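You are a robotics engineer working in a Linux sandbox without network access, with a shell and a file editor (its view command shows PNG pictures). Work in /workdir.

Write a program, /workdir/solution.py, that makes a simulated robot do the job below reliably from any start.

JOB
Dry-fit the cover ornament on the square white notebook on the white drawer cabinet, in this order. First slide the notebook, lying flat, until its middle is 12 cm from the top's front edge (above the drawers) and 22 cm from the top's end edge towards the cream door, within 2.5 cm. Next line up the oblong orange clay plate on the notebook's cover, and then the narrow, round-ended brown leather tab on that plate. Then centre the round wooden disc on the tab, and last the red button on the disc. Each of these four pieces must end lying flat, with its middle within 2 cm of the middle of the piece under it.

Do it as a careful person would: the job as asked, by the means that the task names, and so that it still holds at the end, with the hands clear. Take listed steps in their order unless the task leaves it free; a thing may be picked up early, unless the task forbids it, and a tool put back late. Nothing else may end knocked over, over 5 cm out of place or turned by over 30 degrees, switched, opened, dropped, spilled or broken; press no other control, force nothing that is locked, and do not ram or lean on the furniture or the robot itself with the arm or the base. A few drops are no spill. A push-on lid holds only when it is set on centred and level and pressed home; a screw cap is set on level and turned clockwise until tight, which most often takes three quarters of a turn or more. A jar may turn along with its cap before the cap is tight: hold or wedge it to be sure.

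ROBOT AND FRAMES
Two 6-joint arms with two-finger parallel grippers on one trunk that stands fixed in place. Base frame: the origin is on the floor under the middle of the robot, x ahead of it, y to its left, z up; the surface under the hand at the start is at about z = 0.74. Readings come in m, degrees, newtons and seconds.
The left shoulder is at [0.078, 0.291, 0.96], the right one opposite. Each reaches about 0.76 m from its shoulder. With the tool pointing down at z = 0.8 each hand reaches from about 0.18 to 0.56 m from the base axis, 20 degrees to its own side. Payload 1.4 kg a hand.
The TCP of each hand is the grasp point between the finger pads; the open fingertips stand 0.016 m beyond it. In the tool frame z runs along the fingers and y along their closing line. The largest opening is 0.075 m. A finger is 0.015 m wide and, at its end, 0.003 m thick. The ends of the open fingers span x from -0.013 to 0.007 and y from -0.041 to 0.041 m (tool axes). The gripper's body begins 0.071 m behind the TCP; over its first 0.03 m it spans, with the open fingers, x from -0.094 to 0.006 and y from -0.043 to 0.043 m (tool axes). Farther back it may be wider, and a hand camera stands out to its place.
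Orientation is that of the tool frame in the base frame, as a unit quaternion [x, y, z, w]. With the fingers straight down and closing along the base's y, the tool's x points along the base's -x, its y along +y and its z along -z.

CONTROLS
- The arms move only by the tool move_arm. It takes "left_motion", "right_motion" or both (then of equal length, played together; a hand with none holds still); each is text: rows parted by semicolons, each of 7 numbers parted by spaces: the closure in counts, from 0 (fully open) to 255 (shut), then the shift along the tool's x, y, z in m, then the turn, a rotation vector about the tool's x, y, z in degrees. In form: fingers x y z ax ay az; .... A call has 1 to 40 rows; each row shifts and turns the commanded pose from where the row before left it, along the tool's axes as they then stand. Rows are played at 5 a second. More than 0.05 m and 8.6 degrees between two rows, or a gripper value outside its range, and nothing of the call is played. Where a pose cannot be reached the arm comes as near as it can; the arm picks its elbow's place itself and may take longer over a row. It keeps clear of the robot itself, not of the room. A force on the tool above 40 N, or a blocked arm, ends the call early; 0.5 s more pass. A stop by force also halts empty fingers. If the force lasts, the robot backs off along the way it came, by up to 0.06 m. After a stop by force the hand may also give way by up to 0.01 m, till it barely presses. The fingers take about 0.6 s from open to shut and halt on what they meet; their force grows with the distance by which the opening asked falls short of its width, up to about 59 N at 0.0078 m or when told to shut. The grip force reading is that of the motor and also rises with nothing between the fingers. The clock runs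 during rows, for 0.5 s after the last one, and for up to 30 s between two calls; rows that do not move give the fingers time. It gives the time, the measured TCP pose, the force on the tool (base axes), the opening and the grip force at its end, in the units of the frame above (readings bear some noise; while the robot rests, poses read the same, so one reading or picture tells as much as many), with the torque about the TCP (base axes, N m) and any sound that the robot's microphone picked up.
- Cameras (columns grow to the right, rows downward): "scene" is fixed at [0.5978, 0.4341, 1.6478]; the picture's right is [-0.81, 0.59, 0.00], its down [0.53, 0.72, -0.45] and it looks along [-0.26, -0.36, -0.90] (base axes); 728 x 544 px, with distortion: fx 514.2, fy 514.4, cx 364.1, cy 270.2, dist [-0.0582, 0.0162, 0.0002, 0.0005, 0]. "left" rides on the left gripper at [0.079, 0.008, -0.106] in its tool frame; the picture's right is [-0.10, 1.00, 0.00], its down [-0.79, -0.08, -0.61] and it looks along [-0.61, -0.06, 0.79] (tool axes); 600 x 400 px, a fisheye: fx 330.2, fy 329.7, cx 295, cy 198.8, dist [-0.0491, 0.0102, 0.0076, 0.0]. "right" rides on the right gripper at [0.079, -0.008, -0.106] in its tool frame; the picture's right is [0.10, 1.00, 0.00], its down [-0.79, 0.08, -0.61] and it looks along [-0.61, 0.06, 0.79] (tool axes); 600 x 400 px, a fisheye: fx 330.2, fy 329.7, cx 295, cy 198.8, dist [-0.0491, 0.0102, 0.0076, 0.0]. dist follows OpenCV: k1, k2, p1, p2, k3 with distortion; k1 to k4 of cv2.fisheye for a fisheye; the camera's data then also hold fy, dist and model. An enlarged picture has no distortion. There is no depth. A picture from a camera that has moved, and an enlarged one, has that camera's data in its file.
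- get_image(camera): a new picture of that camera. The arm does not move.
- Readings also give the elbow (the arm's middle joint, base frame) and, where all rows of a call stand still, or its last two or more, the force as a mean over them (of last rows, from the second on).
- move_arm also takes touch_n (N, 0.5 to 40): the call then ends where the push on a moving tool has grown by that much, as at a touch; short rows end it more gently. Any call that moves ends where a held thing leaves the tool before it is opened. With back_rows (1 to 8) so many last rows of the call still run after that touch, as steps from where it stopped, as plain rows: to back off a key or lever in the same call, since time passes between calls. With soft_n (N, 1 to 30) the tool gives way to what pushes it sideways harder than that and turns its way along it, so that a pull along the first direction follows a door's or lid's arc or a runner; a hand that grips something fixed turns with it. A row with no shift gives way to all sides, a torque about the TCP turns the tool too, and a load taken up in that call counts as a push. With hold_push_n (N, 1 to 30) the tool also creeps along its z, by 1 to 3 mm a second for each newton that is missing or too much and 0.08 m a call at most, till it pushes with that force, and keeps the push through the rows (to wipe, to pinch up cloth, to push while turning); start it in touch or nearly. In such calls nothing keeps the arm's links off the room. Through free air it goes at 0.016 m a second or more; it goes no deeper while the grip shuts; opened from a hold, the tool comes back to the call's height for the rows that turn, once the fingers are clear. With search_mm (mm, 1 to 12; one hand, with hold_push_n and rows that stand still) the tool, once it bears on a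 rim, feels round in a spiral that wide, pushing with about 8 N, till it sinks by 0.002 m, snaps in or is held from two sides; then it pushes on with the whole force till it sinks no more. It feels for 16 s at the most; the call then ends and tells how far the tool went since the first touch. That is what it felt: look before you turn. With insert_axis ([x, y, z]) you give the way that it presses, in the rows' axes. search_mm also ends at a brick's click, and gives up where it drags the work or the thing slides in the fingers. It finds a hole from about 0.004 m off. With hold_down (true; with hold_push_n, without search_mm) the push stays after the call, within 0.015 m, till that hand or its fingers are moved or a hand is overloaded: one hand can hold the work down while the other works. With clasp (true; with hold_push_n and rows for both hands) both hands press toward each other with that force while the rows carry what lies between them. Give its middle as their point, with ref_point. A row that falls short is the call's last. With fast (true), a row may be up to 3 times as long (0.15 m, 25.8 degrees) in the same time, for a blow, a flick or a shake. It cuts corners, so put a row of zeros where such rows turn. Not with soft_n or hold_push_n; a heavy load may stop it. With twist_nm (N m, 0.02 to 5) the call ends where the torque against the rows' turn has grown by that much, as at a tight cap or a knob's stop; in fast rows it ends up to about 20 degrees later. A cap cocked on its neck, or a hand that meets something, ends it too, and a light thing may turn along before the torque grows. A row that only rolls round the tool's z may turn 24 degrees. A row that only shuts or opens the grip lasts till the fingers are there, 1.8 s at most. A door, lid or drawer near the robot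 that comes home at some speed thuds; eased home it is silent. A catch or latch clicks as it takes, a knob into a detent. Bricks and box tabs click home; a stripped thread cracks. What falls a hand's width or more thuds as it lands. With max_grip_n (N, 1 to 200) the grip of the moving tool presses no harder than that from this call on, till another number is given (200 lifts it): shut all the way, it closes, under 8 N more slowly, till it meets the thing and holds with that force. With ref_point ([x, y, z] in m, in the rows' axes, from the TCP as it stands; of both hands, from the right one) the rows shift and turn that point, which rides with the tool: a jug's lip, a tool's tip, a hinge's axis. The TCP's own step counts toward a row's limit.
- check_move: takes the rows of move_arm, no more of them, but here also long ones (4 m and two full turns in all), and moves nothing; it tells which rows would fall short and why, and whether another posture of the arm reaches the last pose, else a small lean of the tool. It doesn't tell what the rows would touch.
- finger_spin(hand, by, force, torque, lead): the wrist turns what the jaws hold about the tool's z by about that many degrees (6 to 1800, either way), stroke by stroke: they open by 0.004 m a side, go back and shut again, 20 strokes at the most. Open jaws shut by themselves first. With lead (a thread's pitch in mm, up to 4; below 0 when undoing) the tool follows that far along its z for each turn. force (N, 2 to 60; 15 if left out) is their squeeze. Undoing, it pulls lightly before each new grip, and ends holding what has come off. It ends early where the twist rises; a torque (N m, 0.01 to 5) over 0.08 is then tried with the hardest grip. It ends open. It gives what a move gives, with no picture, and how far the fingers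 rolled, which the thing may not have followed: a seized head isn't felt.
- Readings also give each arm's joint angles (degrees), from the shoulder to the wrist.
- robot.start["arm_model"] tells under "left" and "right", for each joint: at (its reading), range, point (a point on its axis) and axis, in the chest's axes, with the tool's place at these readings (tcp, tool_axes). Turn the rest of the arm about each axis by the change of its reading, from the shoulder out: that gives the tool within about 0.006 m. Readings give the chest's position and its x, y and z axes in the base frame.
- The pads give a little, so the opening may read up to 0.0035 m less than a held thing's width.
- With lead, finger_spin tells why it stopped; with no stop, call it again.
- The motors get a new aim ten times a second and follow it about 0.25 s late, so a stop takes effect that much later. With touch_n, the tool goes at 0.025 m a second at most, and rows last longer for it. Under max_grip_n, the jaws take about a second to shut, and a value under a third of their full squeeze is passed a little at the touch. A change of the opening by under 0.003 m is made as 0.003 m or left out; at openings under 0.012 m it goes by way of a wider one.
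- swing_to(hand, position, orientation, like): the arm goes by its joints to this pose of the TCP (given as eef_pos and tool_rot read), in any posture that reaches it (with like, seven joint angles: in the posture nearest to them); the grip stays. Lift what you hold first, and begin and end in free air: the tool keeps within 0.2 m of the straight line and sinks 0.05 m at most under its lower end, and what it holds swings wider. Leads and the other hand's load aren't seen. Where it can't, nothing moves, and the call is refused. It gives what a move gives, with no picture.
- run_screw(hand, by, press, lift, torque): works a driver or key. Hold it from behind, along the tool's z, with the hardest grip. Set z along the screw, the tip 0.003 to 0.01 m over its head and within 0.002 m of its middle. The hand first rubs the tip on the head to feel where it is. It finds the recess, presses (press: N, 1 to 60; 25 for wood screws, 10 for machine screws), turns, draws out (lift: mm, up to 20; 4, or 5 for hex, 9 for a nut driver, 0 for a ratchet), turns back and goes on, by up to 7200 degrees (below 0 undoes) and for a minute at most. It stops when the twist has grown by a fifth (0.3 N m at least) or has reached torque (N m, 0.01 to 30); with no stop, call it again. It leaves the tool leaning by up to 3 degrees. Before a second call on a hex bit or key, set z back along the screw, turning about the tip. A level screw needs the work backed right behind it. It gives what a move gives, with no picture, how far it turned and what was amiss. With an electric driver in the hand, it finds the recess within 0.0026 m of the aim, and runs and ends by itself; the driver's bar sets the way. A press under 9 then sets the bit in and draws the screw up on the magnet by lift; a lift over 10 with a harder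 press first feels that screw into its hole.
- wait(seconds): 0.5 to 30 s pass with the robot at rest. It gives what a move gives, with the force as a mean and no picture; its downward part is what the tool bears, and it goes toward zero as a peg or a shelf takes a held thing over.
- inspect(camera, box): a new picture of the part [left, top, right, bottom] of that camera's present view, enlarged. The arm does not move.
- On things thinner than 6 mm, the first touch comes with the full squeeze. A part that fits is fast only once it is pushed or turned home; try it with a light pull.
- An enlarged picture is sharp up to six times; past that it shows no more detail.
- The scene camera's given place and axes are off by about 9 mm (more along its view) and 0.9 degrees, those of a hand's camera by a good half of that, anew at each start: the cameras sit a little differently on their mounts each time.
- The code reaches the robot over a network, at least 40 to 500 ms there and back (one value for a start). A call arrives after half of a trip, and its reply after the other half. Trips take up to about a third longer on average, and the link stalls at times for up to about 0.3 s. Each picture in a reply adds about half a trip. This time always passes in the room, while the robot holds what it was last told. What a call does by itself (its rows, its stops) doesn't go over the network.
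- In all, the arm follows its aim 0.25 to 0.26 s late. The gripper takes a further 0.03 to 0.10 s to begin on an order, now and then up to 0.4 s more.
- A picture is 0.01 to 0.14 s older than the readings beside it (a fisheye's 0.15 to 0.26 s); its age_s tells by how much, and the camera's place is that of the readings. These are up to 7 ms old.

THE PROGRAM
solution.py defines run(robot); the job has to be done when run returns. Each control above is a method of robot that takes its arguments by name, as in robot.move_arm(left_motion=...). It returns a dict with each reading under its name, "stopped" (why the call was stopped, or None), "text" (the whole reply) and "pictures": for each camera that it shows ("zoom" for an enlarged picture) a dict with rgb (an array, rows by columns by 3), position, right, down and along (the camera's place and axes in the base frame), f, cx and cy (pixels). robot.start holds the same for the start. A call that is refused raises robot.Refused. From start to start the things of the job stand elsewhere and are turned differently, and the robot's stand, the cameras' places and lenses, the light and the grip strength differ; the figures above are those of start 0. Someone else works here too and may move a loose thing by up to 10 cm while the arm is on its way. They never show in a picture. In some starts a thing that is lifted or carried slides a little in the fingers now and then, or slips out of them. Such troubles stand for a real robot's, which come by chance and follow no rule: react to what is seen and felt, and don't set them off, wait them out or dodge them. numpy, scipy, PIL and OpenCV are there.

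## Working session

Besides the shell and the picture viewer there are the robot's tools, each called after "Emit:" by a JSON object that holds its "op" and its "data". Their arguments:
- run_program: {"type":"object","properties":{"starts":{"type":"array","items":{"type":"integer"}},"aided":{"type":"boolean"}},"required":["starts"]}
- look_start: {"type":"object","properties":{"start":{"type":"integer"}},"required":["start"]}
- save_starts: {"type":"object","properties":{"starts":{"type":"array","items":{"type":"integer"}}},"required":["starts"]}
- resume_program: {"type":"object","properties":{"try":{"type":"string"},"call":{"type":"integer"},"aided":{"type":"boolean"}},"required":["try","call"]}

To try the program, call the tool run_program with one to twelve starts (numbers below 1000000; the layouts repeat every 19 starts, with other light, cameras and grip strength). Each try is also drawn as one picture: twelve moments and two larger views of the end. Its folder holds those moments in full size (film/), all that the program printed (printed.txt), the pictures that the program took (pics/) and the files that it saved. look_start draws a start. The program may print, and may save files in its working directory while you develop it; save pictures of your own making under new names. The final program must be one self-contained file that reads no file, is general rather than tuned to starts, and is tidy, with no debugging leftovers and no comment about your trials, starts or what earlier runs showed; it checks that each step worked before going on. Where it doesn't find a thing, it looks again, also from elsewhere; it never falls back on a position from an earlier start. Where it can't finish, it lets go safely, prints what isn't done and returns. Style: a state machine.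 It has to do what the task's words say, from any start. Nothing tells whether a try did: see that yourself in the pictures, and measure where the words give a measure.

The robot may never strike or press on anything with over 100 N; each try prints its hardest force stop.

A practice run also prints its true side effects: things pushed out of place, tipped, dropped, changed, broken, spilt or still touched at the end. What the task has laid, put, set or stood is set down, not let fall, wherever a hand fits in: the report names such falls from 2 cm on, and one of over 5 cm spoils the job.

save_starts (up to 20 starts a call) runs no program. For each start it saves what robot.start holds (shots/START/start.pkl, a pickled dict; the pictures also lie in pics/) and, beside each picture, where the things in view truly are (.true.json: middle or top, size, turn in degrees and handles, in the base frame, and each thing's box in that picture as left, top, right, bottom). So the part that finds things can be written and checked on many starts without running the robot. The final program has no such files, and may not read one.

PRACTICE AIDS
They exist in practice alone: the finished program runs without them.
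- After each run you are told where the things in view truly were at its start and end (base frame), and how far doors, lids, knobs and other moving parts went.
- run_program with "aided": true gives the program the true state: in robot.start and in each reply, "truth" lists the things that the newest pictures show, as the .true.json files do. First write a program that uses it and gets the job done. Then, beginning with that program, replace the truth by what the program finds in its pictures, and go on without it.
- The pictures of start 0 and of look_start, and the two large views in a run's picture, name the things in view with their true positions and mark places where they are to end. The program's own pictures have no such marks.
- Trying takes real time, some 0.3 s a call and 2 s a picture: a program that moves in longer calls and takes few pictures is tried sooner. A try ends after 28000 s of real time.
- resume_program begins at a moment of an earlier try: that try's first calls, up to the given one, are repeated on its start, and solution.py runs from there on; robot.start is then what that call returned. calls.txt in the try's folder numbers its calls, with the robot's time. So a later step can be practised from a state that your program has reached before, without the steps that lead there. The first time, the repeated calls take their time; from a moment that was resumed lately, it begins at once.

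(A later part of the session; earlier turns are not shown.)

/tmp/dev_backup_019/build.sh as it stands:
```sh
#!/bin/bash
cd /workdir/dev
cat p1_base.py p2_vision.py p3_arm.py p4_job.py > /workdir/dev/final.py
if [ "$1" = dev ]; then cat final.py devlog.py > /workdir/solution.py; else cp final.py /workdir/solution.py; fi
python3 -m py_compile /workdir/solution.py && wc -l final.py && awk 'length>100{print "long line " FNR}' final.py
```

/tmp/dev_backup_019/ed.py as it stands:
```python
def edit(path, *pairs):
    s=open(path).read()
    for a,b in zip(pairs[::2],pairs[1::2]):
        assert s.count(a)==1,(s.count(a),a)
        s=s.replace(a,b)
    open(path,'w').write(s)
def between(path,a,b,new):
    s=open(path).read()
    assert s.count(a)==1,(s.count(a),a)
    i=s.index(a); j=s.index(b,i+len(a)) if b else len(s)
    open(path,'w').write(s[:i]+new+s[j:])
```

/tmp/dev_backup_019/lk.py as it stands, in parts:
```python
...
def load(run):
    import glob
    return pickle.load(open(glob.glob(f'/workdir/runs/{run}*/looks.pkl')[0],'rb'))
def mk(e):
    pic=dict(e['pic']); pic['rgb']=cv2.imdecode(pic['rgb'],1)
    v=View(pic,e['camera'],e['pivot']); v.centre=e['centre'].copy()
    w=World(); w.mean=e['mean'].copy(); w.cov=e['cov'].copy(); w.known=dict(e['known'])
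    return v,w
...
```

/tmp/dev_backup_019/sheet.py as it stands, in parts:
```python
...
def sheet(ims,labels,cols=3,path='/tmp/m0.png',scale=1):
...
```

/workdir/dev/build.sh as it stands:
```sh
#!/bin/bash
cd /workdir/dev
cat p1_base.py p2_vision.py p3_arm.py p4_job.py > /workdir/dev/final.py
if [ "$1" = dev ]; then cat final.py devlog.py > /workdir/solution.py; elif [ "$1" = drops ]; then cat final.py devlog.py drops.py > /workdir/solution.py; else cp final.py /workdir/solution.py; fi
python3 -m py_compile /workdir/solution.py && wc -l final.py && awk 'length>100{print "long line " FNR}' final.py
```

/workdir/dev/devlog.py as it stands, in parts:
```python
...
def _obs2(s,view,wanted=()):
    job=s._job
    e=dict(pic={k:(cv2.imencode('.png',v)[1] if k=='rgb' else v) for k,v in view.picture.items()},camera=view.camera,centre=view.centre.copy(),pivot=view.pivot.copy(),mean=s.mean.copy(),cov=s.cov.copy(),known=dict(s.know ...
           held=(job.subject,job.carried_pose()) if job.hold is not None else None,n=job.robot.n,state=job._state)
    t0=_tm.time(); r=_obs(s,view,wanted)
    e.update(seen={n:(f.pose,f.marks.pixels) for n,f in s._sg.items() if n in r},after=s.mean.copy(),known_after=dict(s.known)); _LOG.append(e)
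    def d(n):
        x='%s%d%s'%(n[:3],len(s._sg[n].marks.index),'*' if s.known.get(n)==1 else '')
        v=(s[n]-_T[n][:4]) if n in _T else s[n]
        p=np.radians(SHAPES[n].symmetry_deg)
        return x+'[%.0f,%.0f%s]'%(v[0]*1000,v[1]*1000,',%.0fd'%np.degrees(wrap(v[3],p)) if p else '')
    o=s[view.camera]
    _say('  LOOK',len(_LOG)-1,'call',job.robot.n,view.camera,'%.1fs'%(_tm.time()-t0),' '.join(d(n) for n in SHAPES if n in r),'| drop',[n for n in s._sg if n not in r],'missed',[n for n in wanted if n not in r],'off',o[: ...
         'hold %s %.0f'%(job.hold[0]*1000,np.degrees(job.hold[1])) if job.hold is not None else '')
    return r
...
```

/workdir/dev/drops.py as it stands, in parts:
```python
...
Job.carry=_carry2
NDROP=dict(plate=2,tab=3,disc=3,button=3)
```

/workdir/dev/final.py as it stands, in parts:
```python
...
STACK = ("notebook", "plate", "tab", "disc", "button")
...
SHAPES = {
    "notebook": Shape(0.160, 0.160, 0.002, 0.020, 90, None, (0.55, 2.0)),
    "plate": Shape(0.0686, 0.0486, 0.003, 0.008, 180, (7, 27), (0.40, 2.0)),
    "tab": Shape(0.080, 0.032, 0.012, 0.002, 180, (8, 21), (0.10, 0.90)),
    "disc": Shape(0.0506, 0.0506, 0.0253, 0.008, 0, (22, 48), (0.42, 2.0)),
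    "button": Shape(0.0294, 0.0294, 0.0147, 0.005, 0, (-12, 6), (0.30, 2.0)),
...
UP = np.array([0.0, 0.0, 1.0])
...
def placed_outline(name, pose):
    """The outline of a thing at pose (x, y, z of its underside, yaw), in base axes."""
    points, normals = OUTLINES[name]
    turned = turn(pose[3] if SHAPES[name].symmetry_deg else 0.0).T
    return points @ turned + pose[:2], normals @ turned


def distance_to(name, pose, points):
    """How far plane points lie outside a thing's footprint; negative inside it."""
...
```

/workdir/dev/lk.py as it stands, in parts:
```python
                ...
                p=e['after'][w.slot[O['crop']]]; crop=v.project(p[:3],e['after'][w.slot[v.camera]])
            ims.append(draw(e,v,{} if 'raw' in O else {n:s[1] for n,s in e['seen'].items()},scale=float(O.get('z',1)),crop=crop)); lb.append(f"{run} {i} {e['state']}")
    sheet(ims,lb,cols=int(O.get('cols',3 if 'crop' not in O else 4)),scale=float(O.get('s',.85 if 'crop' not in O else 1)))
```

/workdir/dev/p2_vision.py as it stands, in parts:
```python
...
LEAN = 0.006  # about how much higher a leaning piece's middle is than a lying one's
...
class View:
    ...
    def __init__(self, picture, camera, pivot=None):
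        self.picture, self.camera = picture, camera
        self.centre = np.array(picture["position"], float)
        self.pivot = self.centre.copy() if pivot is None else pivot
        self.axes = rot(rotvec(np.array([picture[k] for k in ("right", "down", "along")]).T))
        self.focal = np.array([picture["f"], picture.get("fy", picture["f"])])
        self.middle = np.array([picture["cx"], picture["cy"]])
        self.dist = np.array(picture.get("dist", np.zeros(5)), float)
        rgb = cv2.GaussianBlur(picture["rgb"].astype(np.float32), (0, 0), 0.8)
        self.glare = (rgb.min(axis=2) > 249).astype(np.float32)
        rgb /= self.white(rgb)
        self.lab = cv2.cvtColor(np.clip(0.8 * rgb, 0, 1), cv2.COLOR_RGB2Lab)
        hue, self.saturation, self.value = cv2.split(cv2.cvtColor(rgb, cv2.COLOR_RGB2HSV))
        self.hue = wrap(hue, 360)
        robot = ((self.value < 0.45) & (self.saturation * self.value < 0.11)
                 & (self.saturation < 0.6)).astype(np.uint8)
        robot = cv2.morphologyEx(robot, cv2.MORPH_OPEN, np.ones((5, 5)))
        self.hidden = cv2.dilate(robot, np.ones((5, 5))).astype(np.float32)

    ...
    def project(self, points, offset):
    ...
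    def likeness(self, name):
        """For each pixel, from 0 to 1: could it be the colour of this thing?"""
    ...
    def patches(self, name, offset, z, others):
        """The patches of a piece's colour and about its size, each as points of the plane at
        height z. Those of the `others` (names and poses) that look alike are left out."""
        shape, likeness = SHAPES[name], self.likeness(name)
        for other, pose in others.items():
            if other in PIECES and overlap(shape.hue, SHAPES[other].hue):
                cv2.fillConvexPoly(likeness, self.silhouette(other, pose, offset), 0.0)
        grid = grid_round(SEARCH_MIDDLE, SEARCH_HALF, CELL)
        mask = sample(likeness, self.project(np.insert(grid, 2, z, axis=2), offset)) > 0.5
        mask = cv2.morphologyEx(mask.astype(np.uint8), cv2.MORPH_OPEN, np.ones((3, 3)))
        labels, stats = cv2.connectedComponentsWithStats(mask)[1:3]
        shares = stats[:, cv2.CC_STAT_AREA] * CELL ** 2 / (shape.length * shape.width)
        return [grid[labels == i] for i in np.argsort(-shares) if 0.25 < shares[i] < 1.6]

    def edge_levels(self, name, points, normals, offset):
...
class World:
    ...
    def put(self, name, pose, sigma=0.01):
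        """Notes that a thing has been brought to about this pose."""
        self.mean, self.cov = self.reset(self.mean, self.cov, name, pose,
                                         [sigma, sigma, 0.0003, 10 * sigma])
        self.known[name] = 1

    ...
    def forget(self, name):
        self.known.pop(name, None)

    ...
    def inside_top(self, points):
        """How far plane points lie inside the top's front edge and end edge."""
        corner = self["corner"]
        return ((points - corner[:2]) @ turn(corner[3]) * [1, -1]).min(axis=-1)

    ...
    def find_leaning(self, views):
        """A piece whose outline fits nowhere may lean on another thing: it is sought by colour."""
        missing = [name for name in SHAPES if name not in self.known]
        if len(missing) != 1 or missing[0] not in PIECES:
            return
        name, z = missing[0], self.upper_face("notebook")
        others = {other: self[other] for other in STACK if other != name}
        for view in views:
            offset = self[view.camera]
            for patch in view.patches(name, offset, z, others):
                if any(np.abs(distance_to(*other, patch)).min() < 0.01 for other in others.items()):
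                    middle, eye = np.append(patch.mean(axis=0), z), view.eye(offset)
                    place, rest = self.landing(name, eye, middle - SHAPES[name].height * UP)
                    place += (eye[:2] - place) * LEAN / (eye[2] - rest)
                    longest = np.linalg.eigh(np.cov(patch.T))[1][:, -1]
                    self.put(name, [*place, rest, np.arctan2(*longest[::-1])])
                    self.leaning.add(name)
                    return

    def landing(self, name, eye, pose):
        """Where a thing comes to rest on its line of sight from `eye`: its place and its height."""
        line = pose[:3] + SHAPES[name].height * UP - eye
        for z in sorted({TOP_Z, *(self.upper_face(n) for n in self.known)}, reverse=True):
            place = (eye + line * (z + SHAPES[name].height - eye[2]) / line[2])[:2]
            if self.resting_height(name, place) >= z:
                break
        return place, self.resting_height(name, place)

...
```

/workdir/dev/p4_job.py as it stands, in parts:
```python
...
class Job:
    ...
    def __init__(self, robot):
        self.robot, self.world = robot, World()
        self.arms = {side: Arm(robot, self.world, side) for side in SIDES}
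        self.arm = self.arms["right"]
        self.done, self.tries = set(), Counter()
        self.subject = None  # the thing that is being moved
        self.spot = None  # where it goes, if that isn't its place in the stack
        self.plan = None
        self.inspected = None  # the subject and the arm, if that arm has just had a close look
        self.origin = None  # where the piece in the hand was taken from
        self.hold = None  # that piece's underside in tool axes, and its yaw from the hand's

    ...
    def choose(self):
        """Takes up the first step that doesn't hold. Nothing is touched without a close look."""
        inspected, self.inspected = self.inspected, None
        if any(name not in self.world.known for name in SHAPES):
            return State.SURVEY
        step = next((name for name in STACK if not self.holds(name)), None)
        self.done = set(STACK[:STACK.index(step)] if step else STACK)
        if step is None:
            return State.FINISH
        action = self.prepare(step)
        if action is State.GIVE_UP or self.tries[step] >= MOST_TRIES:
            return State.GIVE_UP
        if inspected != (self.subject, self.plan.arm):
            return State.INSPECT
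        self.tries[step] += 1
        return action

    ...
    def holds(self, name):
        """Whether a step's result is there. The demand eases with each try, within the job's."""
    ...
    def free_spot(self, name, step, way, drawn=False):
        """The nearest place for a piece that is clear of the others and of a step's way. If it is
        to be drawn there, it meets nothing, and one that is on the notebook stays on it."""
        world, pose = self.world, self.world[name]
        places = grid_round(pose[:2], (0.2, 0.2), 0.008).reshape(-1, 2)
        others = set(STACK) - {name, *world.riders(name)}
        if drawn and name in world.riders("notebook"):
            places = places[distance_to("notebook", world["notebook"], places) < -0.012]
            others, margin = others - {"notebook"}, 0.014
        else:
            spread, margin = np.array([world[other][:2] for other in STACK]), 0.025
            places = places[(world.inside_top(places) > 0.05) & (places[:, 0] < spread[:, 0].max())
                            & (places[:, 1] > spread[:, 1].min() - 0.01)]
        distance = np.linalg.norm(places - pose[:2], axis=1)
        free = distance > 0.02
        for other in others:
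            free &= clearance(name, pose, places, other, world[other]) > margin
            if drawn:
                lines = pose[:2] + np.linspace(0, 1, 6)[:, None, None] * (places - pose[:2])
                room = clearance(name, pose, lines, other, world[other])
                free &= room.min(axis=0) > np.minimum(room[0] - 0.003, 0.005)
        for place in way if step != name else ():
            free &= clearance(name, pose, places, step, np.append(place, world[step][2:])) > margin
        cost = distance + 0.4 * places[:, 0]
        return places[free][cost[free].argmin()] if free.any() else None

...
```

Emit:
{"op": "run_program", "data": {"starts": [3,4], "aided": true}}

```text
start 3: the program ran to its end; ended at 569 s after 303 calls; force stops 0; side effects: leather tab tipped; picture: runs/023_start3/film.png
truly, at the start (base frame, m): notebook middle [0.53, 0.14, 0.75], turned 180.0 degrees; side cabinet top top [0.512, -0.1, 0.74], turned -90.0 degrees; polymer clay slab middle [0.476, -0.181, 0.744], turned 180.0 degrees; stiff leather tab middle [0.381, -0.184, 0.741], turned 180.0 degrees; wooden magnet blank middle [0.546, -0.053, 0.744], turned 137.0 degrees; coat button middle [0.337, 0.235, 0.742], turned 146.0 degrees; typewriter q key middle [0.423, -0.267, 0.778], slid to -0.0 (shut 0.0, open 0.003); typewriter a key middle [0.408, -0.267, 0.772], slid to -0.0 (shut 0.0, open 0.003); typewriter z key middle [0.389, -0.273, 0.766], slid to -0.0 (shut 0.0, open 0.003); typewriter w key middle [0.419, -0.278, 0.778], slid to -0.0 (shut 0.0, open 0.003); typewriter s key middle [0.403, -0.279, 0.772], slid to -0.0 (shut 0.0, open 0.003); typewriter e key middle [0.414, -0.29, 0.778], slid to -0.0 (shut 0.0, open 0.003);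 typewriter x key middle [0.385, -0.285, 0.766], slid to -0.0 (shut 0.0, open 0.003); typewriter d key middle [0.398, -0.291, 0.772], slid to -0.0 (shut 0.0, open 0.003); typewriter r key middle [0.409, -0.302, 0.778], slid to -0.0 (shut 0.0, open 0.003); typewriter c key middle [0.38, -0.297, 0.766], slid to -0.0 (shut 0.0, open 0.003)
truly, at the end (base frame, m): notebook middle [0.417, 0.054, 0.75], turned 177.0 degrees; side cabinet top top [0.512, -0.1, 0.74], turned -90.0 degrees; polymer clay slab middle [0.415, 0.049, 0.764], turned 177.0 degrees; stiff leather tab middle [0.4, -0.038, 0.751], turned 177.0 degrees; wooden magnet blank middle [0.546, -0.053, 0.744], turned 137.0 degrees; coat button middle [0.337, 0.235, 0.742], turned 146.0 degrees; typewriter m key middle [0.361, -0.345, 0.766], slid to -0.0 (shut 0.0, open 0.003); typewriter n key middle [0.365, -0.333, 0.766], slid to -0.0 (shut 0.0, open 0.003); typewriter b key middle [0.37, -0.321, 0.766], slid to -0.0 (shut 0.0, open 0.003); typewriter space bar middle [0.363, -0.304, 0.762], slid to -0.0 (shut 0.0, open 0.003); typewriter k key middle [0.374, -0.35, 0.772], slid to -0.0 (shut 0.0, open 0.003); typewriter j key middle [0.379, -0.338, 0.772], slid to -0.0 (shut 0.0, open 0.003); typewriter l key middle [0.369, -0.362, 0.772], slid to -0.0 (shut 0.0, open 0.003); typewriter h key middle [0.384, -0.326, 0.772], slid to -0.0 (shut 0.0, open 0.003); typewriter v key middle [0.375, -0.309, 0.766], slid to -0.0 (shut 0.0, open 0.003); typewriter i key middle [0.39, -0.35, 0.778], slid to -0.0 (shut 0.0, open 0.003)
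truly, parts that move: typewriter q key slides from 0 (shut) to 3 (open) mm: -0 at the start, -0 to -0 on the way, -0 at the end; typewriter a key slides from 0 (shut) to 3 (open) mm: -0 at the start, -0 to -0 on the way, -0 at the end; typewriter z key slides from 0 (shut) to 3 (open) mm: -0 at the start, -0 to -0 on the way, -0 at the end; typewriter w key slides from 0 (shut) to 3 (open) mm: -0 at the start, -0 to -0 on the way, -0 at the end; typewriter s key slides from 0 (shut) to 3 (open) mm: -0 at the start, -0 to -0 on the way, -0 at the end; typewriter e key slides from 0 (shut) to 3 (open) mm: -0 at the start, -0 to -0 on the way, -0 at the end; typewriter x key slides from 0 (shut) to 3 (open) mm: -0 at the start, -0 to -0 on the way, -0 at the end; typewriter d key slides from 0 (shut) to 3 (open) mm: -0 at the start, -0 to -0 on the way, -0 at the end
drop plate [ 21. -78.]
stopped: stopped in row 9 (right hand): the held thing left the tool; the commanded pose 
drop plate [ -1. -99.]
drop tab [ -1. -43.]
drop tab [  8. -18.]
drop tab [  0. -87.]
Not done: tab, disc, button not in place.
sur sli:not sli:not app:pla sli:pla app:pla app:pla pla app:tab app:tab app:tab giv | calls 303 looks 37

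start 4: the program ran to its end; ended at 580 s after 307 calls; force stops 0; side effects: leather tab tipped; picture: runs/023_start4/film.png
truly, at the start (base frame, m): notebook middle [0.53, 0.14, 0.75], turned 180.0 degrees; side cabinet top top [0.512, -0.1, 0.74], turned -90.0 degrees; polymer clay slab middle [0.475, -0.174, 0.744], turned 180.0 degrees; stiff leather tab middle [0.481, -0.117, 0.741], turned 180.0 degrees; wooden magnet blank middle [0.536, -0.056, 0.744], turned -81.0 degrees; coat button middle [0.35, 0.184, 0.742], turned 4.0 degrees; typewriter a key middle [0.408, -0.267, 0.772], slid to -0.0 (shut 0.0, open 0.003); typewriter q key middle [0.423, -0.267, 0.778], slid to -0.0 (shut 0.0, open 0.003); typewriter z key middle [0.389, -0.273, 0.766], slid to -0.0 (shut 0.0, open 0.003); typewriter s key middle [0.403, -0.279, 0.772], slid to -0.0 (shut 0.0, open 0.003); typewriter w key middle [0.419, -0.278, 0.778], slid to -0.0 (shut 0.0, open 0.003); typewriter x key middle [0.385, -0.285, 0.766], slid to -0.0 (shut 0.0, open 0.003); typewriter d key middle [0.398, -0.291, 0.772], slid to -0.0 (shut 0.0, open 0.003); typewriter e key middle [0.414, -0.29, 0.778], slid to -0.0 (shut 0.0, open 0.003); typewriter c key middle [0.38, -0.297, 0.766], slid to -0.0 (shut 0.0, open 0.003); typewriter f key middle [0.393, -0.303, 0.772], slid to -0.0 (shut 0.0, open 0.003)
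truly, at the end (base frame, m): notebook middle [0.421, 0.059, 0.75], turned 176.0 degrees; side cabinet top top [0.512, -0.1, 0.74], turned -90.0 degrees; polymer clay slab middle [0.419, 0.059, 0.764], turned 177.0 degrees; stiff leather tab middle [0.421, -0.034, 0.751], turned 176.0 degrees; wooden magnet blank middle [0.536, -0.056, 0.744], turned -81.0 degrees; coat button middle [0.35, 0.184, 0.742], turned 4.0 degrees; typewriter m key middle [0.361, -0.345, 0.766], slid to -0.0 (shut 0.0, open 0.003); typewriter n key middle [0.365, -0.333, 0.766], slid to -0.0 (shut 0.0, open 0.003); typewriter k key middle [0.374, -0.35, 0.772], slid to -0.0 (shut 0.0, open 0.003); typewriter l key middle [0.369, -0.362, 0.772], slid to -0.0 (shut 0.0, open 0.003); typewriter j key middle [0.379, -0.338, 0.772], slid to -0.0 (shut 0.0, open 0.003); typewriter b key middle [0.37, -0.321, 0.766], slid to -0.0 (shut 0.0, open 0.003); typewriter o key middle [0.385, -0.361, 0.778], slid to -0.0 (shut 0.0, open 0.003); typewriter h key middle [0.384, -0.326, 0.772], slid to -0.0 (shut 0.0, open 0.003); typewriter i key middle [0.39, -0.35, 0.778], slid to -0.0 (shut 0.0, open 0.003); typewriter space bar middle [0.363, -0.304, 0.762], slid to -0.0 (shut 0.0, open 0.003)
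truly, parts that move: typewriter a key slides from 0 (shut) to 3 (open) mm: -0 at the start, -0 to -0 on the way, -0 at the end; typewriter q key slides from 0 (shut) to 3 (open) mm: -0 at the start, -0 to -0 on the way, -0 at the end; typewriter z key slides from 0 (shut) to 3 (open) mm: -0 at the start, -0 to -0 on the way, -0 at the end; typewriter s key slides from 0 (shut) to 3 (open) mm: -0 at the start, -0 to -0 on the way, -0 at the end; typewriter w key slides from 0 (shut) to 3 (open) mm: -0 at the start, -0 to -0 on the way, -0 at the end; typewriter x key slides from 0 (shut) to 3 (open) mm: -0 at the start, -0 to -0 on the way, -0 at the end; typewriter d key slides from 0 (shut) to 3 (open) mm: -0 at the start, -0 to -0 on the way, -0 at the end; typewriter e key slides from 0 (shut) to 3 (open) mm: -0 at the start, -0 to -0 on the way, -0 at the end
drop plate [ 21. -76.]
drop plate [ 76. -86.]
drop tab [ 12. -19.]
drop tab [  0. -86.]
Not done: tab, disc, button not in place.
sur sli:not sli:not app:pla app:pla sli:pla app:pla pla app:tab sli:tab app:tab giv | calls 307 looks 34
```

```bash
cd /workdir/dev; for s in 3 4; do grep -v '^     mv' ../runs/023_start$s/dev.txt | tail -12 | cut -c1-200; done; python3 lk.py 023_start3:34,35,36 023_start4:31,32,33
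```

```text
STATE grasp tab spot None left tilt 0 yaw 5->-2 gap 46 off [-0.  0.] 
STATE carry tab spot None left tilt 0 yaw 5->-2 gap 46 off [-0.  0.] 
DROP tab [  0.5 -86.6]
STATE check tab spot None left tilt 0 yaw 5->-2 gap 46 off [-0.  0.] 
  LOOK 35 call 298 left 0.7s not69[-6,7,1d] pla56*[-5,7,1d] dis60[-6,8] | drop [] missed ['tab'] off [-8.2  2.  -1.3] [-3.7 -0.5  0.1] 
  LOOK 36 call 301 left 0.7s not54[-6,7,1d] pla70[-5,7,1d] dis33[-6,8] | drop [] missed ['tab'] off [-8.6  1.6 -2.3] [-3.6 -0.3  0. ] 
  LEANING tab [395.9 -31.4 740. ] 179d true [400. -38. 740.] 177d tilt 40
STATE choose tab spot None left tilt 0 yaw 5->-2 gap 46 off [-0.  0.] 
STATE give_up tab spot None  true [-17. -92.   0.] tilt 40
mounts left [12, 14] [-3.3 -1.6  3.6]
mounts right [11, 12] [-1.5  2.1  9.7]
final {'notebook': array([411. ,  60.9]), 'plate': array([410.1,  56. ]), 'tab': array([395.9, -31.4]), 'disc': array([539.5, -45. ]), 'button': array([330.7, 243.6]), 'corner': array([290.3, 286.2])}
STATE grasp tab spot None left tilt 5 yaw -2->-4 gap 46 off [0. 0.] 
STATE carry tab spot None left tilt 5 yaw -2->-4 gap 46 off [0. 0.] 
DROP tab [  0.2 -86. ]
STATE check tab spot None left tilt 5 yaw -2->-4 gap 46 off [0. 0.] 
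  LOOK 32 call 302 left 0.7s not75[-8,-1,0d] pla56[-7,-2,-0d] dis60[-9,-2] but36[-7,0] | drop [] missed ['tab'] off [-6.5 -2.9 -2.5] [ 0.1 -1.2  0.4] 
  LOOK 33 call 305 left 0.6s not63[-8,-1,0d] pla70[-7,-2,-0d] dis60[-9,-2] | drop [] missed ['tab'] off [-6.9 -3.5 -2.4] [ 0.1 -1.1  0.2] 
  LEANING tab [543.2  66.6 740. ] -169d true [421. -34. 740.] 176d tilt 39
STATE choose tab spot None left tilt 5 yaw -2->-4 gap 46 off [0. 0.] 
STATE give_up tab spot None  true [  0. -93.   0.] tilt 39
mounts left [14, 16] [-0.4  3.8  9.4]
mounts right [8, 10] [-3.1 -0.9 -4. ]
final {'notebook': array([413.4,  57.8]), 'plate': array([411.7,  56.9]), 'tab': array([543.2,  66.6]), 'disc': array([526.8, -57.6]), 'button': array([343. , 184.1]), 'corner': array([290.2, 278.8])}
```

View /tmp/m0.png

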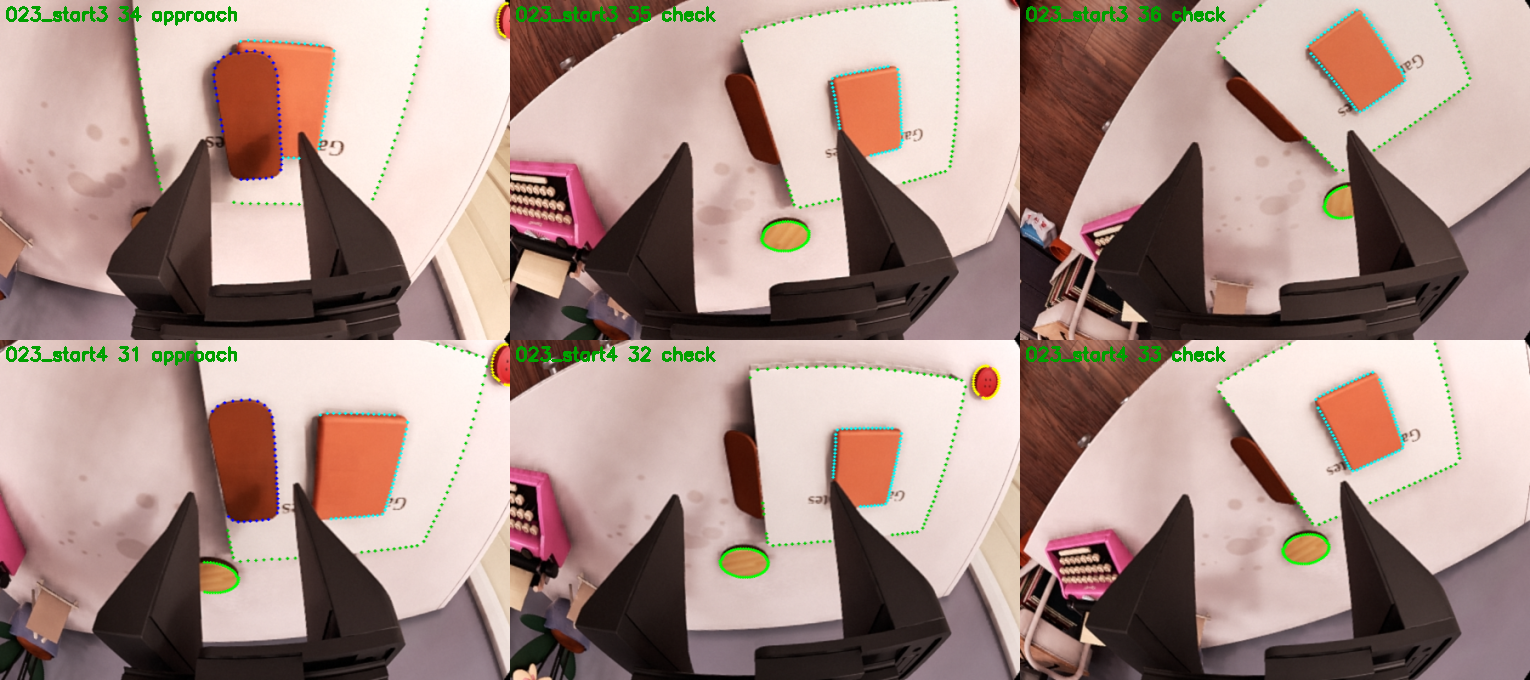

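```bash
cd /workdir/dev; python3 - <<'E'
from ed import *
edit('p2_vision.py',
'''        robot = ((self.value < 0.45) & (self.saturation * self.value < 0.11)
                 & (self.saturation < 0.6)).astype(np.uint8)
        robot = cv2.morphologyEx(robot, cv2.MORPH_OPEN, np.ones((5, 5)))
''','''        self.black = ((self.value < 0.45) & (self.saturation * self.value < 0.11)
                      & (self.saturation < 0.6))
        robot = cv2.morphologyEx(self.black.astype(np.uint8), cv2.MORPH_OPEN, np.ones((5, 5)))
''',
'''        shape, likeness = SHAPES[name], self.likeness(name)
''','''        shape, likeness = SHAPES[name], self.likeness(name) * ~self.black
''',
'''        return [grid[labels == i] for i in np.argsort(-shares) if 0.25 < shares[i] < 1.6]
''','''        return [grid[labels == i] for i, share in enumerate(shares) if 0.25 < share < 1.6]
''')
between('p2_vision.py','''        for view in views:
            offset = self[view.camera]
''','''    def landing(self''',
'''        finds = [(view, patch) for view in views
                 for patch in view.patches(name, self[view.camera], z, others)
                 if any(np.abs(distance_to(*other, patch)).min() < 0.01 for other in others.items())]
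        if finds:
            view, patch = max(finds, key=lambda find: len(find[1]))
            middle, eye = np.append(patch.mean(axis=0), z), view.eye(self[view.camera])
            place, rest = self.landing(name, eye, middle - SHAPES[name].height * UP)
            place += (eye[:2] - place) * LEAN / (eye[2] - rest)
            longest = np.linalg.eigh(np.cov(patch.T))[1][:, -1]
            self.put(name, [*place, rest, np.arctan2(*longest[::-1])])
            self.leaning.add(name)

''')
edit('p4_job.py',
'''        self.subject = None  # the thing that is being moved
''','''        self.ground = []  # outline points of where the things have lain, and so of free room
        self.subject = None  # the thing that is being moved
''',
'''        step = next((name for name in STACK if not self.holds(name)), None)
''','''        self.ground += [placed_outline(name, self.world[name])[0] for name in STACK]
        step = next((name for name in STACK if not self.holds(name)), None)
''',
'''            spread, margin = np.array([world[other][:2] for other in STACK]), 0.025
            places = places[(world.inside_top(places) > 0.05) & (places[:, 0] < spread[:, 0].max())
                            & (places[:, 1] > spread[:, 1].min() - 0.01)]
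''','''            (xs, ys), margin = np.vstack(self.ground).T, 0.025
            places = places[(world.inside_top(places) > 0.05) & (places[:, 0] < xs.max() - margin)
                            & (places[:, 1] > ys.min() + margin)]
''')
E
cat > lean.py <<'E'
from lk import *
# lean.py NAME RUN:i,j  -> patches of a piece in these looks
name=sys.argv[1]; ims=[]; lb=[]
for a in sys.argv[2:]:
    run,idx=a.split(':'); L=load(run)
    for i in map(int,idx.split(',')):
        e=L[i]; v,w=mk(e); w.mean=e['after'].copy(); w.known=dict(e['known_after']); w.forget(name)
        others={o:w[o] for o in STACK if o!=name}; P=v.patches(name,w[v.camera],.76,others)
        out=v.picture['rgb'].copy()
        for p in P:
            for u in v.project(np.insert(p,2,.76,axis=1),w[v.camera]).astype(int): cv2.circle(out,tuple(u),1,(0,255,255),-1)
        w.find_leaning([v]); t=e['truth']
        print(run,i,[(len(p)*4,(p.mean(0)*1000).round()) for p in P],name in w.known and ((w[name][:2]-w['notebook'][:2])*1000,w[name][2]),'true',(t[name][:2]-t['notebook'][:2])*1000 if name in t else '')
        ims.append(out); lb.append(f'{run} {i}')
sheet(ims,lb,cols=3,scale=.85)
E
python3 lean.py tab 023_start3:35,36 023_start4:32,33; ./build.sh drops; grep -E 'DROP|LEAN|STATE (slide|appr|miss)' ../runs/023_start[34]/dev.txt | cut -c17-190
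```

```text
023_start3 35 [(1624, array([393., -29.])), (804, array([ 534., -381.])), (1768, array([ 657., -402.]))] (array([-12.8, -92.3]), np.float64(0.74)) true [-17. -92.]
023_start3 36 [(3552, array([ 308., -470.])), (960, array([ 347., -497.])), (1376, array([394., -27.]))] (array([-13.2, -92.6]), np.float64(0.74)) true [-17. -92.]
023_start4 32 [(2444, array([ 272., -166.])), (1688, array([408., -34.])), (808, array([ 542., -401.]))] (array([  3.4, -93.2]), np.float64(0.74)) true [  0. -93.]
023_start4 33 [(832, array([ 330., -507.])), (1384, array([409., -31.]))] (array([  2.4, -93.8]), np.float64(0.74)) true [  0. -93.]
1436 final.py
long line 494
t3/dev.txt:STATE slide notebook spot [412.8  65.1] left tilt 10 yaw -20->-20 gap 40 off [-15.    5.5] true [0. 0. 0.] tilt 0
t3/dev.txt:STATE slide notebook spot [412.9  64.6] left tilt 0 yaw -30->-30 gap 40 off [ 0. -0.] true [0. 0. 0.] tilt 0
t3/dev.txt:STATE approach plate spot None right tilt 5 yaw 0->-2 gap 63 off [-0.  0.] true [  59. -235.    0.] tilt 0
t3/dev.txt:DROP plate [ 20.9 -78.5]
t3/dev.txt:STATE slide plate spot [425.9 -73.2] right tilt 0 yaw 30->30 gap 12 off [0. 0.] true [  25. -115.    0.] tilt 0
t3/dev.txt:STATE approach plate spot None right tilt 5 yaw -4->-3 gap 63 off [0. 0.] true [   7. -133.    0.] tilt 0
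t3/dev.txt:DROP plate [ -0.9 -98.7]
t3/dev.txt:STATE approach plate spot None right tilt 5 yaw -7->-3 gap 63 off [0. 0.] true [   0. -135.    0.] tilt 0
t3/dev.txt:STATE approach tab spot None right tilt 5 yaw 0->-3 gap 46 off [-0.  0.] true [ -36. -238.    0.] tilt 0
t3/dev.txt:DROP tab [ -1.5 -42.8]
t3/dev.txt:STATE approach tab spot None left tilt 5 yaw -10->-3 gap 42 off [-0.4 -2. ] true [ -4. -52.  20.] tilt 0
t3/dev.txt:DROP tab [  8.5 -17.7]
t3/dev.txt:STATE approach tab spot None left tilt 0 yaw 5->-2 gap 46 off [-0.  0.] true [  7. -17.  28.] tilt 0
t3/dev.txt:DROP tab [  0.5 -86.6]
t3/dev.txt:  LEANING tab [395.9 -31.4 740. ] 179d true [400. -38. 740.] 177d tilt 40
t4/dev.txt:STATE slide notebook spot [415.9  55.8] left tilt 10 yaw -30->-30 gap 40 off [ 0. -0.] true [0. 0. 0.] tilt 0
t4/dev.txt:STATE slide notebook spot [415.3  56. ] left tilt 0 yaw -30->-30 gap 40 off [ 0. -0.] true [0. 0. 0.] tilt 0
t4/dev.txt:STATE approach plate spot None right tilt 15 yaw -0->-4 gap 63 off [0. 0.] true [  54. -233.    0.] tilt 0
t4/dev.txt:DROP plate [ 20.9 -76.1]
t4/dev.txt:STATE approach plate spot None left tilt 10 yaw -11->-4 gap 63 off [0. 0.] true [ 16. -79.  20.] tilt 0
t4/dev.txt:DROP plate [ 76.5 -86.1]
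t4/dev.txt:  LEANING plate [476.9 -48.3 740. ] -151d true [486. -45. 740.] -168d tilt 22
t4/dev.txt:STATE slide plate spot [373.  -85.9] right tilt 10 yaw 30->30 gap 12 off [0. 0.] true [  65. -104.    0.] tilt 22
t4/dev.txt:STATE approach plate spot None right tilt 15 yaw 7->-4 gap 63 off [-0.  0.] true [ -23. -136.    0.] tilt 0
t4/dev.txt:STATE approach tab spot None right tilt 15 yaw 0->-3 gap 46 off [-0.  0.] true [  60. -176.    0.] tilt 0
t4/dev.txt:DROP tab [ 11.7 -18.7]
t4/dev.txt:STATE slide tab spot [405.4  -2.3] left tilt 5 yaw -40->-40 gap 8 off [ 0. -0.] true [  8. -44.  20.] tilt 0
t4/dev.txt:STATE approach tab spot None left tilt 5 yaw -2->-4 gap 46 off [0. 0.] true [ -9. -62.  20.] tilt 0
t4/dev.txt:DROP tab [  0.2 -86. ]
t4/dev.txt:  LEANING tab [543.2  66.6 740. ] -169d true [421. -34. 740.] 176d tilt 39
```

```bash
cd /workdir/dev; python3 - <<'E'
from ed import *
edit('p2_vision.py',
'''                 if any(np.abs(distance_to(*other, patch)).min() < 0.01 for other in others.items())]
''','''                 if self.inside_top(patch.mean(axis=0)) > 0 and
                 min(np.abs(distance_to(*other, patch)).min() for other in others.items()) < 0.01]
''')
E
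sed -i 's/NDROP=dict(plate=2,tab=3,disc=3,button=3)/NDROP=dict(plate=1,tab=3,disc=4,button=4)/' drops.py; ./build.sh drops
```

```text
1437 final.py
```

Emit:
{"op": "run_program", "data": {"starts": [3,7], "aided": true}}

```text
start 3: the program ran to its end; ended at 920 s after 505 calls; force stops 0; side effects: none; picture: runs/024_start3/film.png
truly, at the start (base frame, m): notebook middle [0.53, 0.14, 0.75], turned 180.0 degrees; side cabinet top top [0.512, -0.1, 0.74], turned -90.0 degrees; polymer clay slab middle [0.476, -0.181, 0.744], turned 180.0 degrees; stiff leather tab middle [0.381, -0.184, 0.741], turned 180.0 degrees; wooden magnet blank middle [0.546, -0.053, 0.744], turned 137.0 degrees; coat button middle [0.337, 0.235, 0.742], turned 146.0 degrees; typewriter q key middle [0.423, -0.267, 0.778], slid to -0.0 (shut 0.0, open 0.003); typewriter a key middle [0.408, -0.267, 0.772], slid to -0.0 (shut 0.0, open 0.003); typewriter z key middle [0.389, -0.273, 0.766], slid to -0.0 (shut 0.0, open 0.003); typewriter w key middle [0.419, -0.278, 0.778], slid to -0.0 (shut 0.0, open 0.003); typewriter s key middle [0.403, -0.279, 0.772], slid to -0.0 (shut 0.0, open 0.003); typewriter e key middle [0.414, -0.29, 0.778], slid to -0.0 (shut 0.0, open 0.003); typewriter x key middle [0.385, -0.285, 0.766], slid to -0.0 (shut 0.0, open 0.003); typewriter d key middle [0.398, -0.291, 0.772], slid to -0.0 (shut 0.0, open 0.003); typewriter r key middle [0.409, -0.302, 0.778], slid to -0.0 (shut 0.0, open 0.003); typewriter c key middle [0.38, -0.297, 0.766], slid to -0.0 (shut 0.0, open 0.003)
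truly, at the end (base frame, m): notebook middle [0.417, 0.054, 0.75], turned 177.0 degrees; side cabinet top top [0.512, -0.1, 0.74], turned -90.0 degrees; polymer clay slab middle [0.417, 0.055, 0.764], turned 178.0 degrees; stiff leather tab middle [0.414, -0.004, 0.765], turned -147.0 degrees; wooden magnet blank middle [0.476, 0.015, 0.764], turned 150.0 degrees; coat button middle [0.337, 0.235, 0.742], turned 146.0 degrees; typewriter n key middle [0.365, -0.333, 0.766], slid to -0.0 (shut 0.0, open 0.003); typewriter m key middle [0.361, -0.345, 0.766], slid to -0.0 (shut 0.0, open 0.003); typewriter space bar middle [0.363, -0.304, 0.762], slid to -0.0 (shut 0.0, open 0.003); typewriter b key middle [0.37, -0.321, 0.766], slid to -0.0 (shut 0.0, open 0.003); typewriter j key middle [0.379, -0.338, 0.772], slid to -0.0 (shut 0.0, open 0.003); typewriter k key middle [0.374, -0.35, 0.772], slid to -0.0 (shut 0.0, open 0.003); typewriter h key middle [0.384, -0.326, 0.772], slid to -0.0 (shut 0.0, open 0.003); typewriter v key middle [0.375, -0.309, 0.766], slid to -0.0 (shut 0.0, open 0.003); typewriter l key middle [0.369, -0.362, 0.772], slid to -0.0 (shut 0.0, open 0.003); typewriter g key middle [0.388, -0.314, 0.772], slid to -0.0 (shut 0.0, open 0.003)
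truly, parts that move: typewriter q key slides from 0 (shut) to 3 (open) mm: -0 at the start, -0 to -0 on the way, -0 at the end; typewriter a key slides from 0 (shut) to 3 (open) mm: -0 at the start, -0 to -0 on the way, -0 at the end; typewriter z key slides from 0 (shut) to 3 (open) mm: -0 at the start, -0 to -0 on the way, -0 at the end; typewriter w key slides from 0 (shut) to 3 (open) mm: -0 at the start, -0 to -0 on the way, -0 at the end; typewriter s key slides from 0 (shut) to 3 (open) mm: -0 at the start, -0 to -0 on the way, -0 at the end; typewriter e key slides from 0 (shut) to 3 (open) mm: -0 at the start, -0 to -0 on the way, -0 at the end; typewriter x key slides from 0 (shut) to 3 (open) mm: -0 at the start, -0 to -0 on the way, -0 at the end; typewriter d key slides from 0 (shut) to 3 (open) mm: -0 at the start, -0 to -0 on the way, -0 at the end
stopped: stopped in row 7 (right hand): the held thing left the tool; the commanded pose 
drop plate [  1. -98.]
drop tab [ -1. -45.]
drop tab [  9. -19.]
drop tab [ -2. -84.]
drop disc [50. -2.]
stopped: stopped in row 6 (left hand): the held thing left the tool; the commanded pose i
Not done: tab, disc, button not in place.
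sur sli:not sli:not app:pla app:pla pla app:tab app:tab app:tab sli:tab sli:tab app:tab pla app:dis sli:dis app:pla pla app:tab giv | calls 505 looks 62

start 7: the program ran to its end; ended at 1514 s after 817 calls; force stops 0; side effects: none; picture: runs/024_start7/film.png
truly, at the start (base frame, m): notebook middle [0.484, 0.071, 0.75], turned 90.0 degrees; side cabinet top top [0.512, -0.15, 0.74], turned -90.0 degrees; polymer clay slab middle [0.373, -0.117, 0.744], turned 180.0 degrees; stiff leather tab middle [0.361, -0.248, 0.741], turned 180.0 degrees; wooden magnet blank middle [0.476, -0.214, 0.744], turned 62.0 degrees; coat button middle [0.343, 0.171, 0.742], turned -163.0 degrees; typewriter a key middle [0.408, -0.317, 0.772], slid to -0.0 (shut 0.0, open 0.003); typewriter z key middle [0.389, -0.323, 0.766], slid to -0.0 (shut 0.0, open 0.003); typewriter q key middle [0.423, -0.317, 0.778], slid to -0.0 (shut 0.0, open 0.003); typewriter s key middle [0.403, -0.329, 0.772], slid to -0.0 (shut 0.0, open 0.003); typewriter w key middle [0.419, -0.328, 0.778], slid to -0.0 (shut 0.0, open 0.003); typewriter x key middle [0.385, -0.335, 0.766], slid to -0.0 (shut 0.0, open 0.003); typewriter d key middle [0.398, -0.341, 0.772], slid to -0.0 (shut 0.0, open 0.003); typewriter e key middle [0.414, -0.34, 0.778], slid to -0.0 (shut 0.0, open 0.003); typewriter c key middle [0.38, -0.347, 0.766], slid to -0.0 (shut 0.0, open 0.003); typewriter space bar middle [0.363, -0.354, 0.762], slid to -0.0 (shut 0.0, open 0.003)
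truly, at the end (base frame, m): notebook middle [0.403, 0.016, 0.75], turned 78.0 degrees; side cabinet top top [0.512, -0.15, 0.74], turned -90.0 degrees; polymer clay slab middle [0.405, 0.012, 0.764], turned 165.0 degrees; stiff leather tab middle [0.415, 0.008, 0.769], turned 168.0 degrees; wooden magnet blank middle [0.478, -0.067, 0.758], turned 48.0 degrees; coat button middle [0.343, 0.171, 0.742], turned -163.0 degrees; typewriter space bar middle [0.363, -0.354, 0.762], slid to -0.0 (shut 0.0, open 0.003); typewriter v key middle [0.375, -0.359, 0.766], slid to -0.0 (shut 0.0, open 0.003); typewriter c key middle [0.38, -0.347, 0.766], slid to -0.0 (shut 0.0, open 0.003); typewriter b key middle [0.37, -0.371, 0.766], slid to -0.0 (shut 0.0, open 0.003); typewriter x key middle [0.385, -0.335, 0.766], slid to -0.0 (shut 0.0, open 0.003); typewriter n key middle [0.365, -0.383, 0.766], slid to -0.0 (shut 0.0, open 0.003); typewriter z key middle [0.389, -0.323, 0.766], slid to -0.0 (shut 0.0, open 0.003); typewriter g key middle [0.388, -0.364, 0.772], slid to -0.0 (shut 0.0, open 0.003); typewriter f key middle [0.393, -0.353, 0.772], slid to -0.0 (shut 0.0, open 0.003); typewriter h key middle [0.384, -0.376, 0.772], slid to -0.0 (shut 0.0, open 0.003)
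truly, parts that move: typewriter a key slides from 0 (shut) to 3 (open) mm: -0 at the start, -0 to -0 on the way, -0 at the end; typewriter z key slides from 0 (shut) to 3 (open) mm: -0 at the start, -0 to -0 on the way, -0 at the end; typewriter q key slides from 0 (shut) to 3 (open) mm: -0 at the start, -0 to -0 on the way, -0 at the end; typewriter s key slides from 0 (shut) to 3 (open) mm: -0 at the start, -0 to -0 on the way, -0 at the end; typewriter w key slides from 0 (shut) to 3 (open) mm: -0 at the start, -0 to -0 on the way, -0 at the end; typewriter x key slides from 0 (shut) to 3 (open) mm: -0 at the start, -0 to -0 on the way, -0 at the end; typewriter d key slides from 0 (shut) to 3 (open) mm: -0 at the start, -0 to -0 on the way, -0 at the end; typewriter e key slides from 0 (shut) to 3 (open) mm: -0 at the start, -0 to -0 on the way, -0 at the end
drop plate [ 19. -76.]
drop tab [ 30. -34.]
drop tab [  9. -21.]
drop tab [ -1. -92.]
stopped: stopped in row 6 (right hand): the held thing left the tool; the commanded pose 
stopped: stopped in row 8 (right hand): the held thing left the tool; the commanded pose 
drop disc [52.  1.]
drop disc [ 90. -22.]
Not done: disc, button not in place.
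sur sli:not sli:not app:pla app:pla pla app:tab sli:tab app:tab app:tab sli:tab app:tab sli:tab app:tab pla app:dis app:dis sli:dis sli:dis sli:dis sli:dis sli:dis sli:dis sli:dis sli:dis sli:not sli:dis giv | calls 817 looks 100
```

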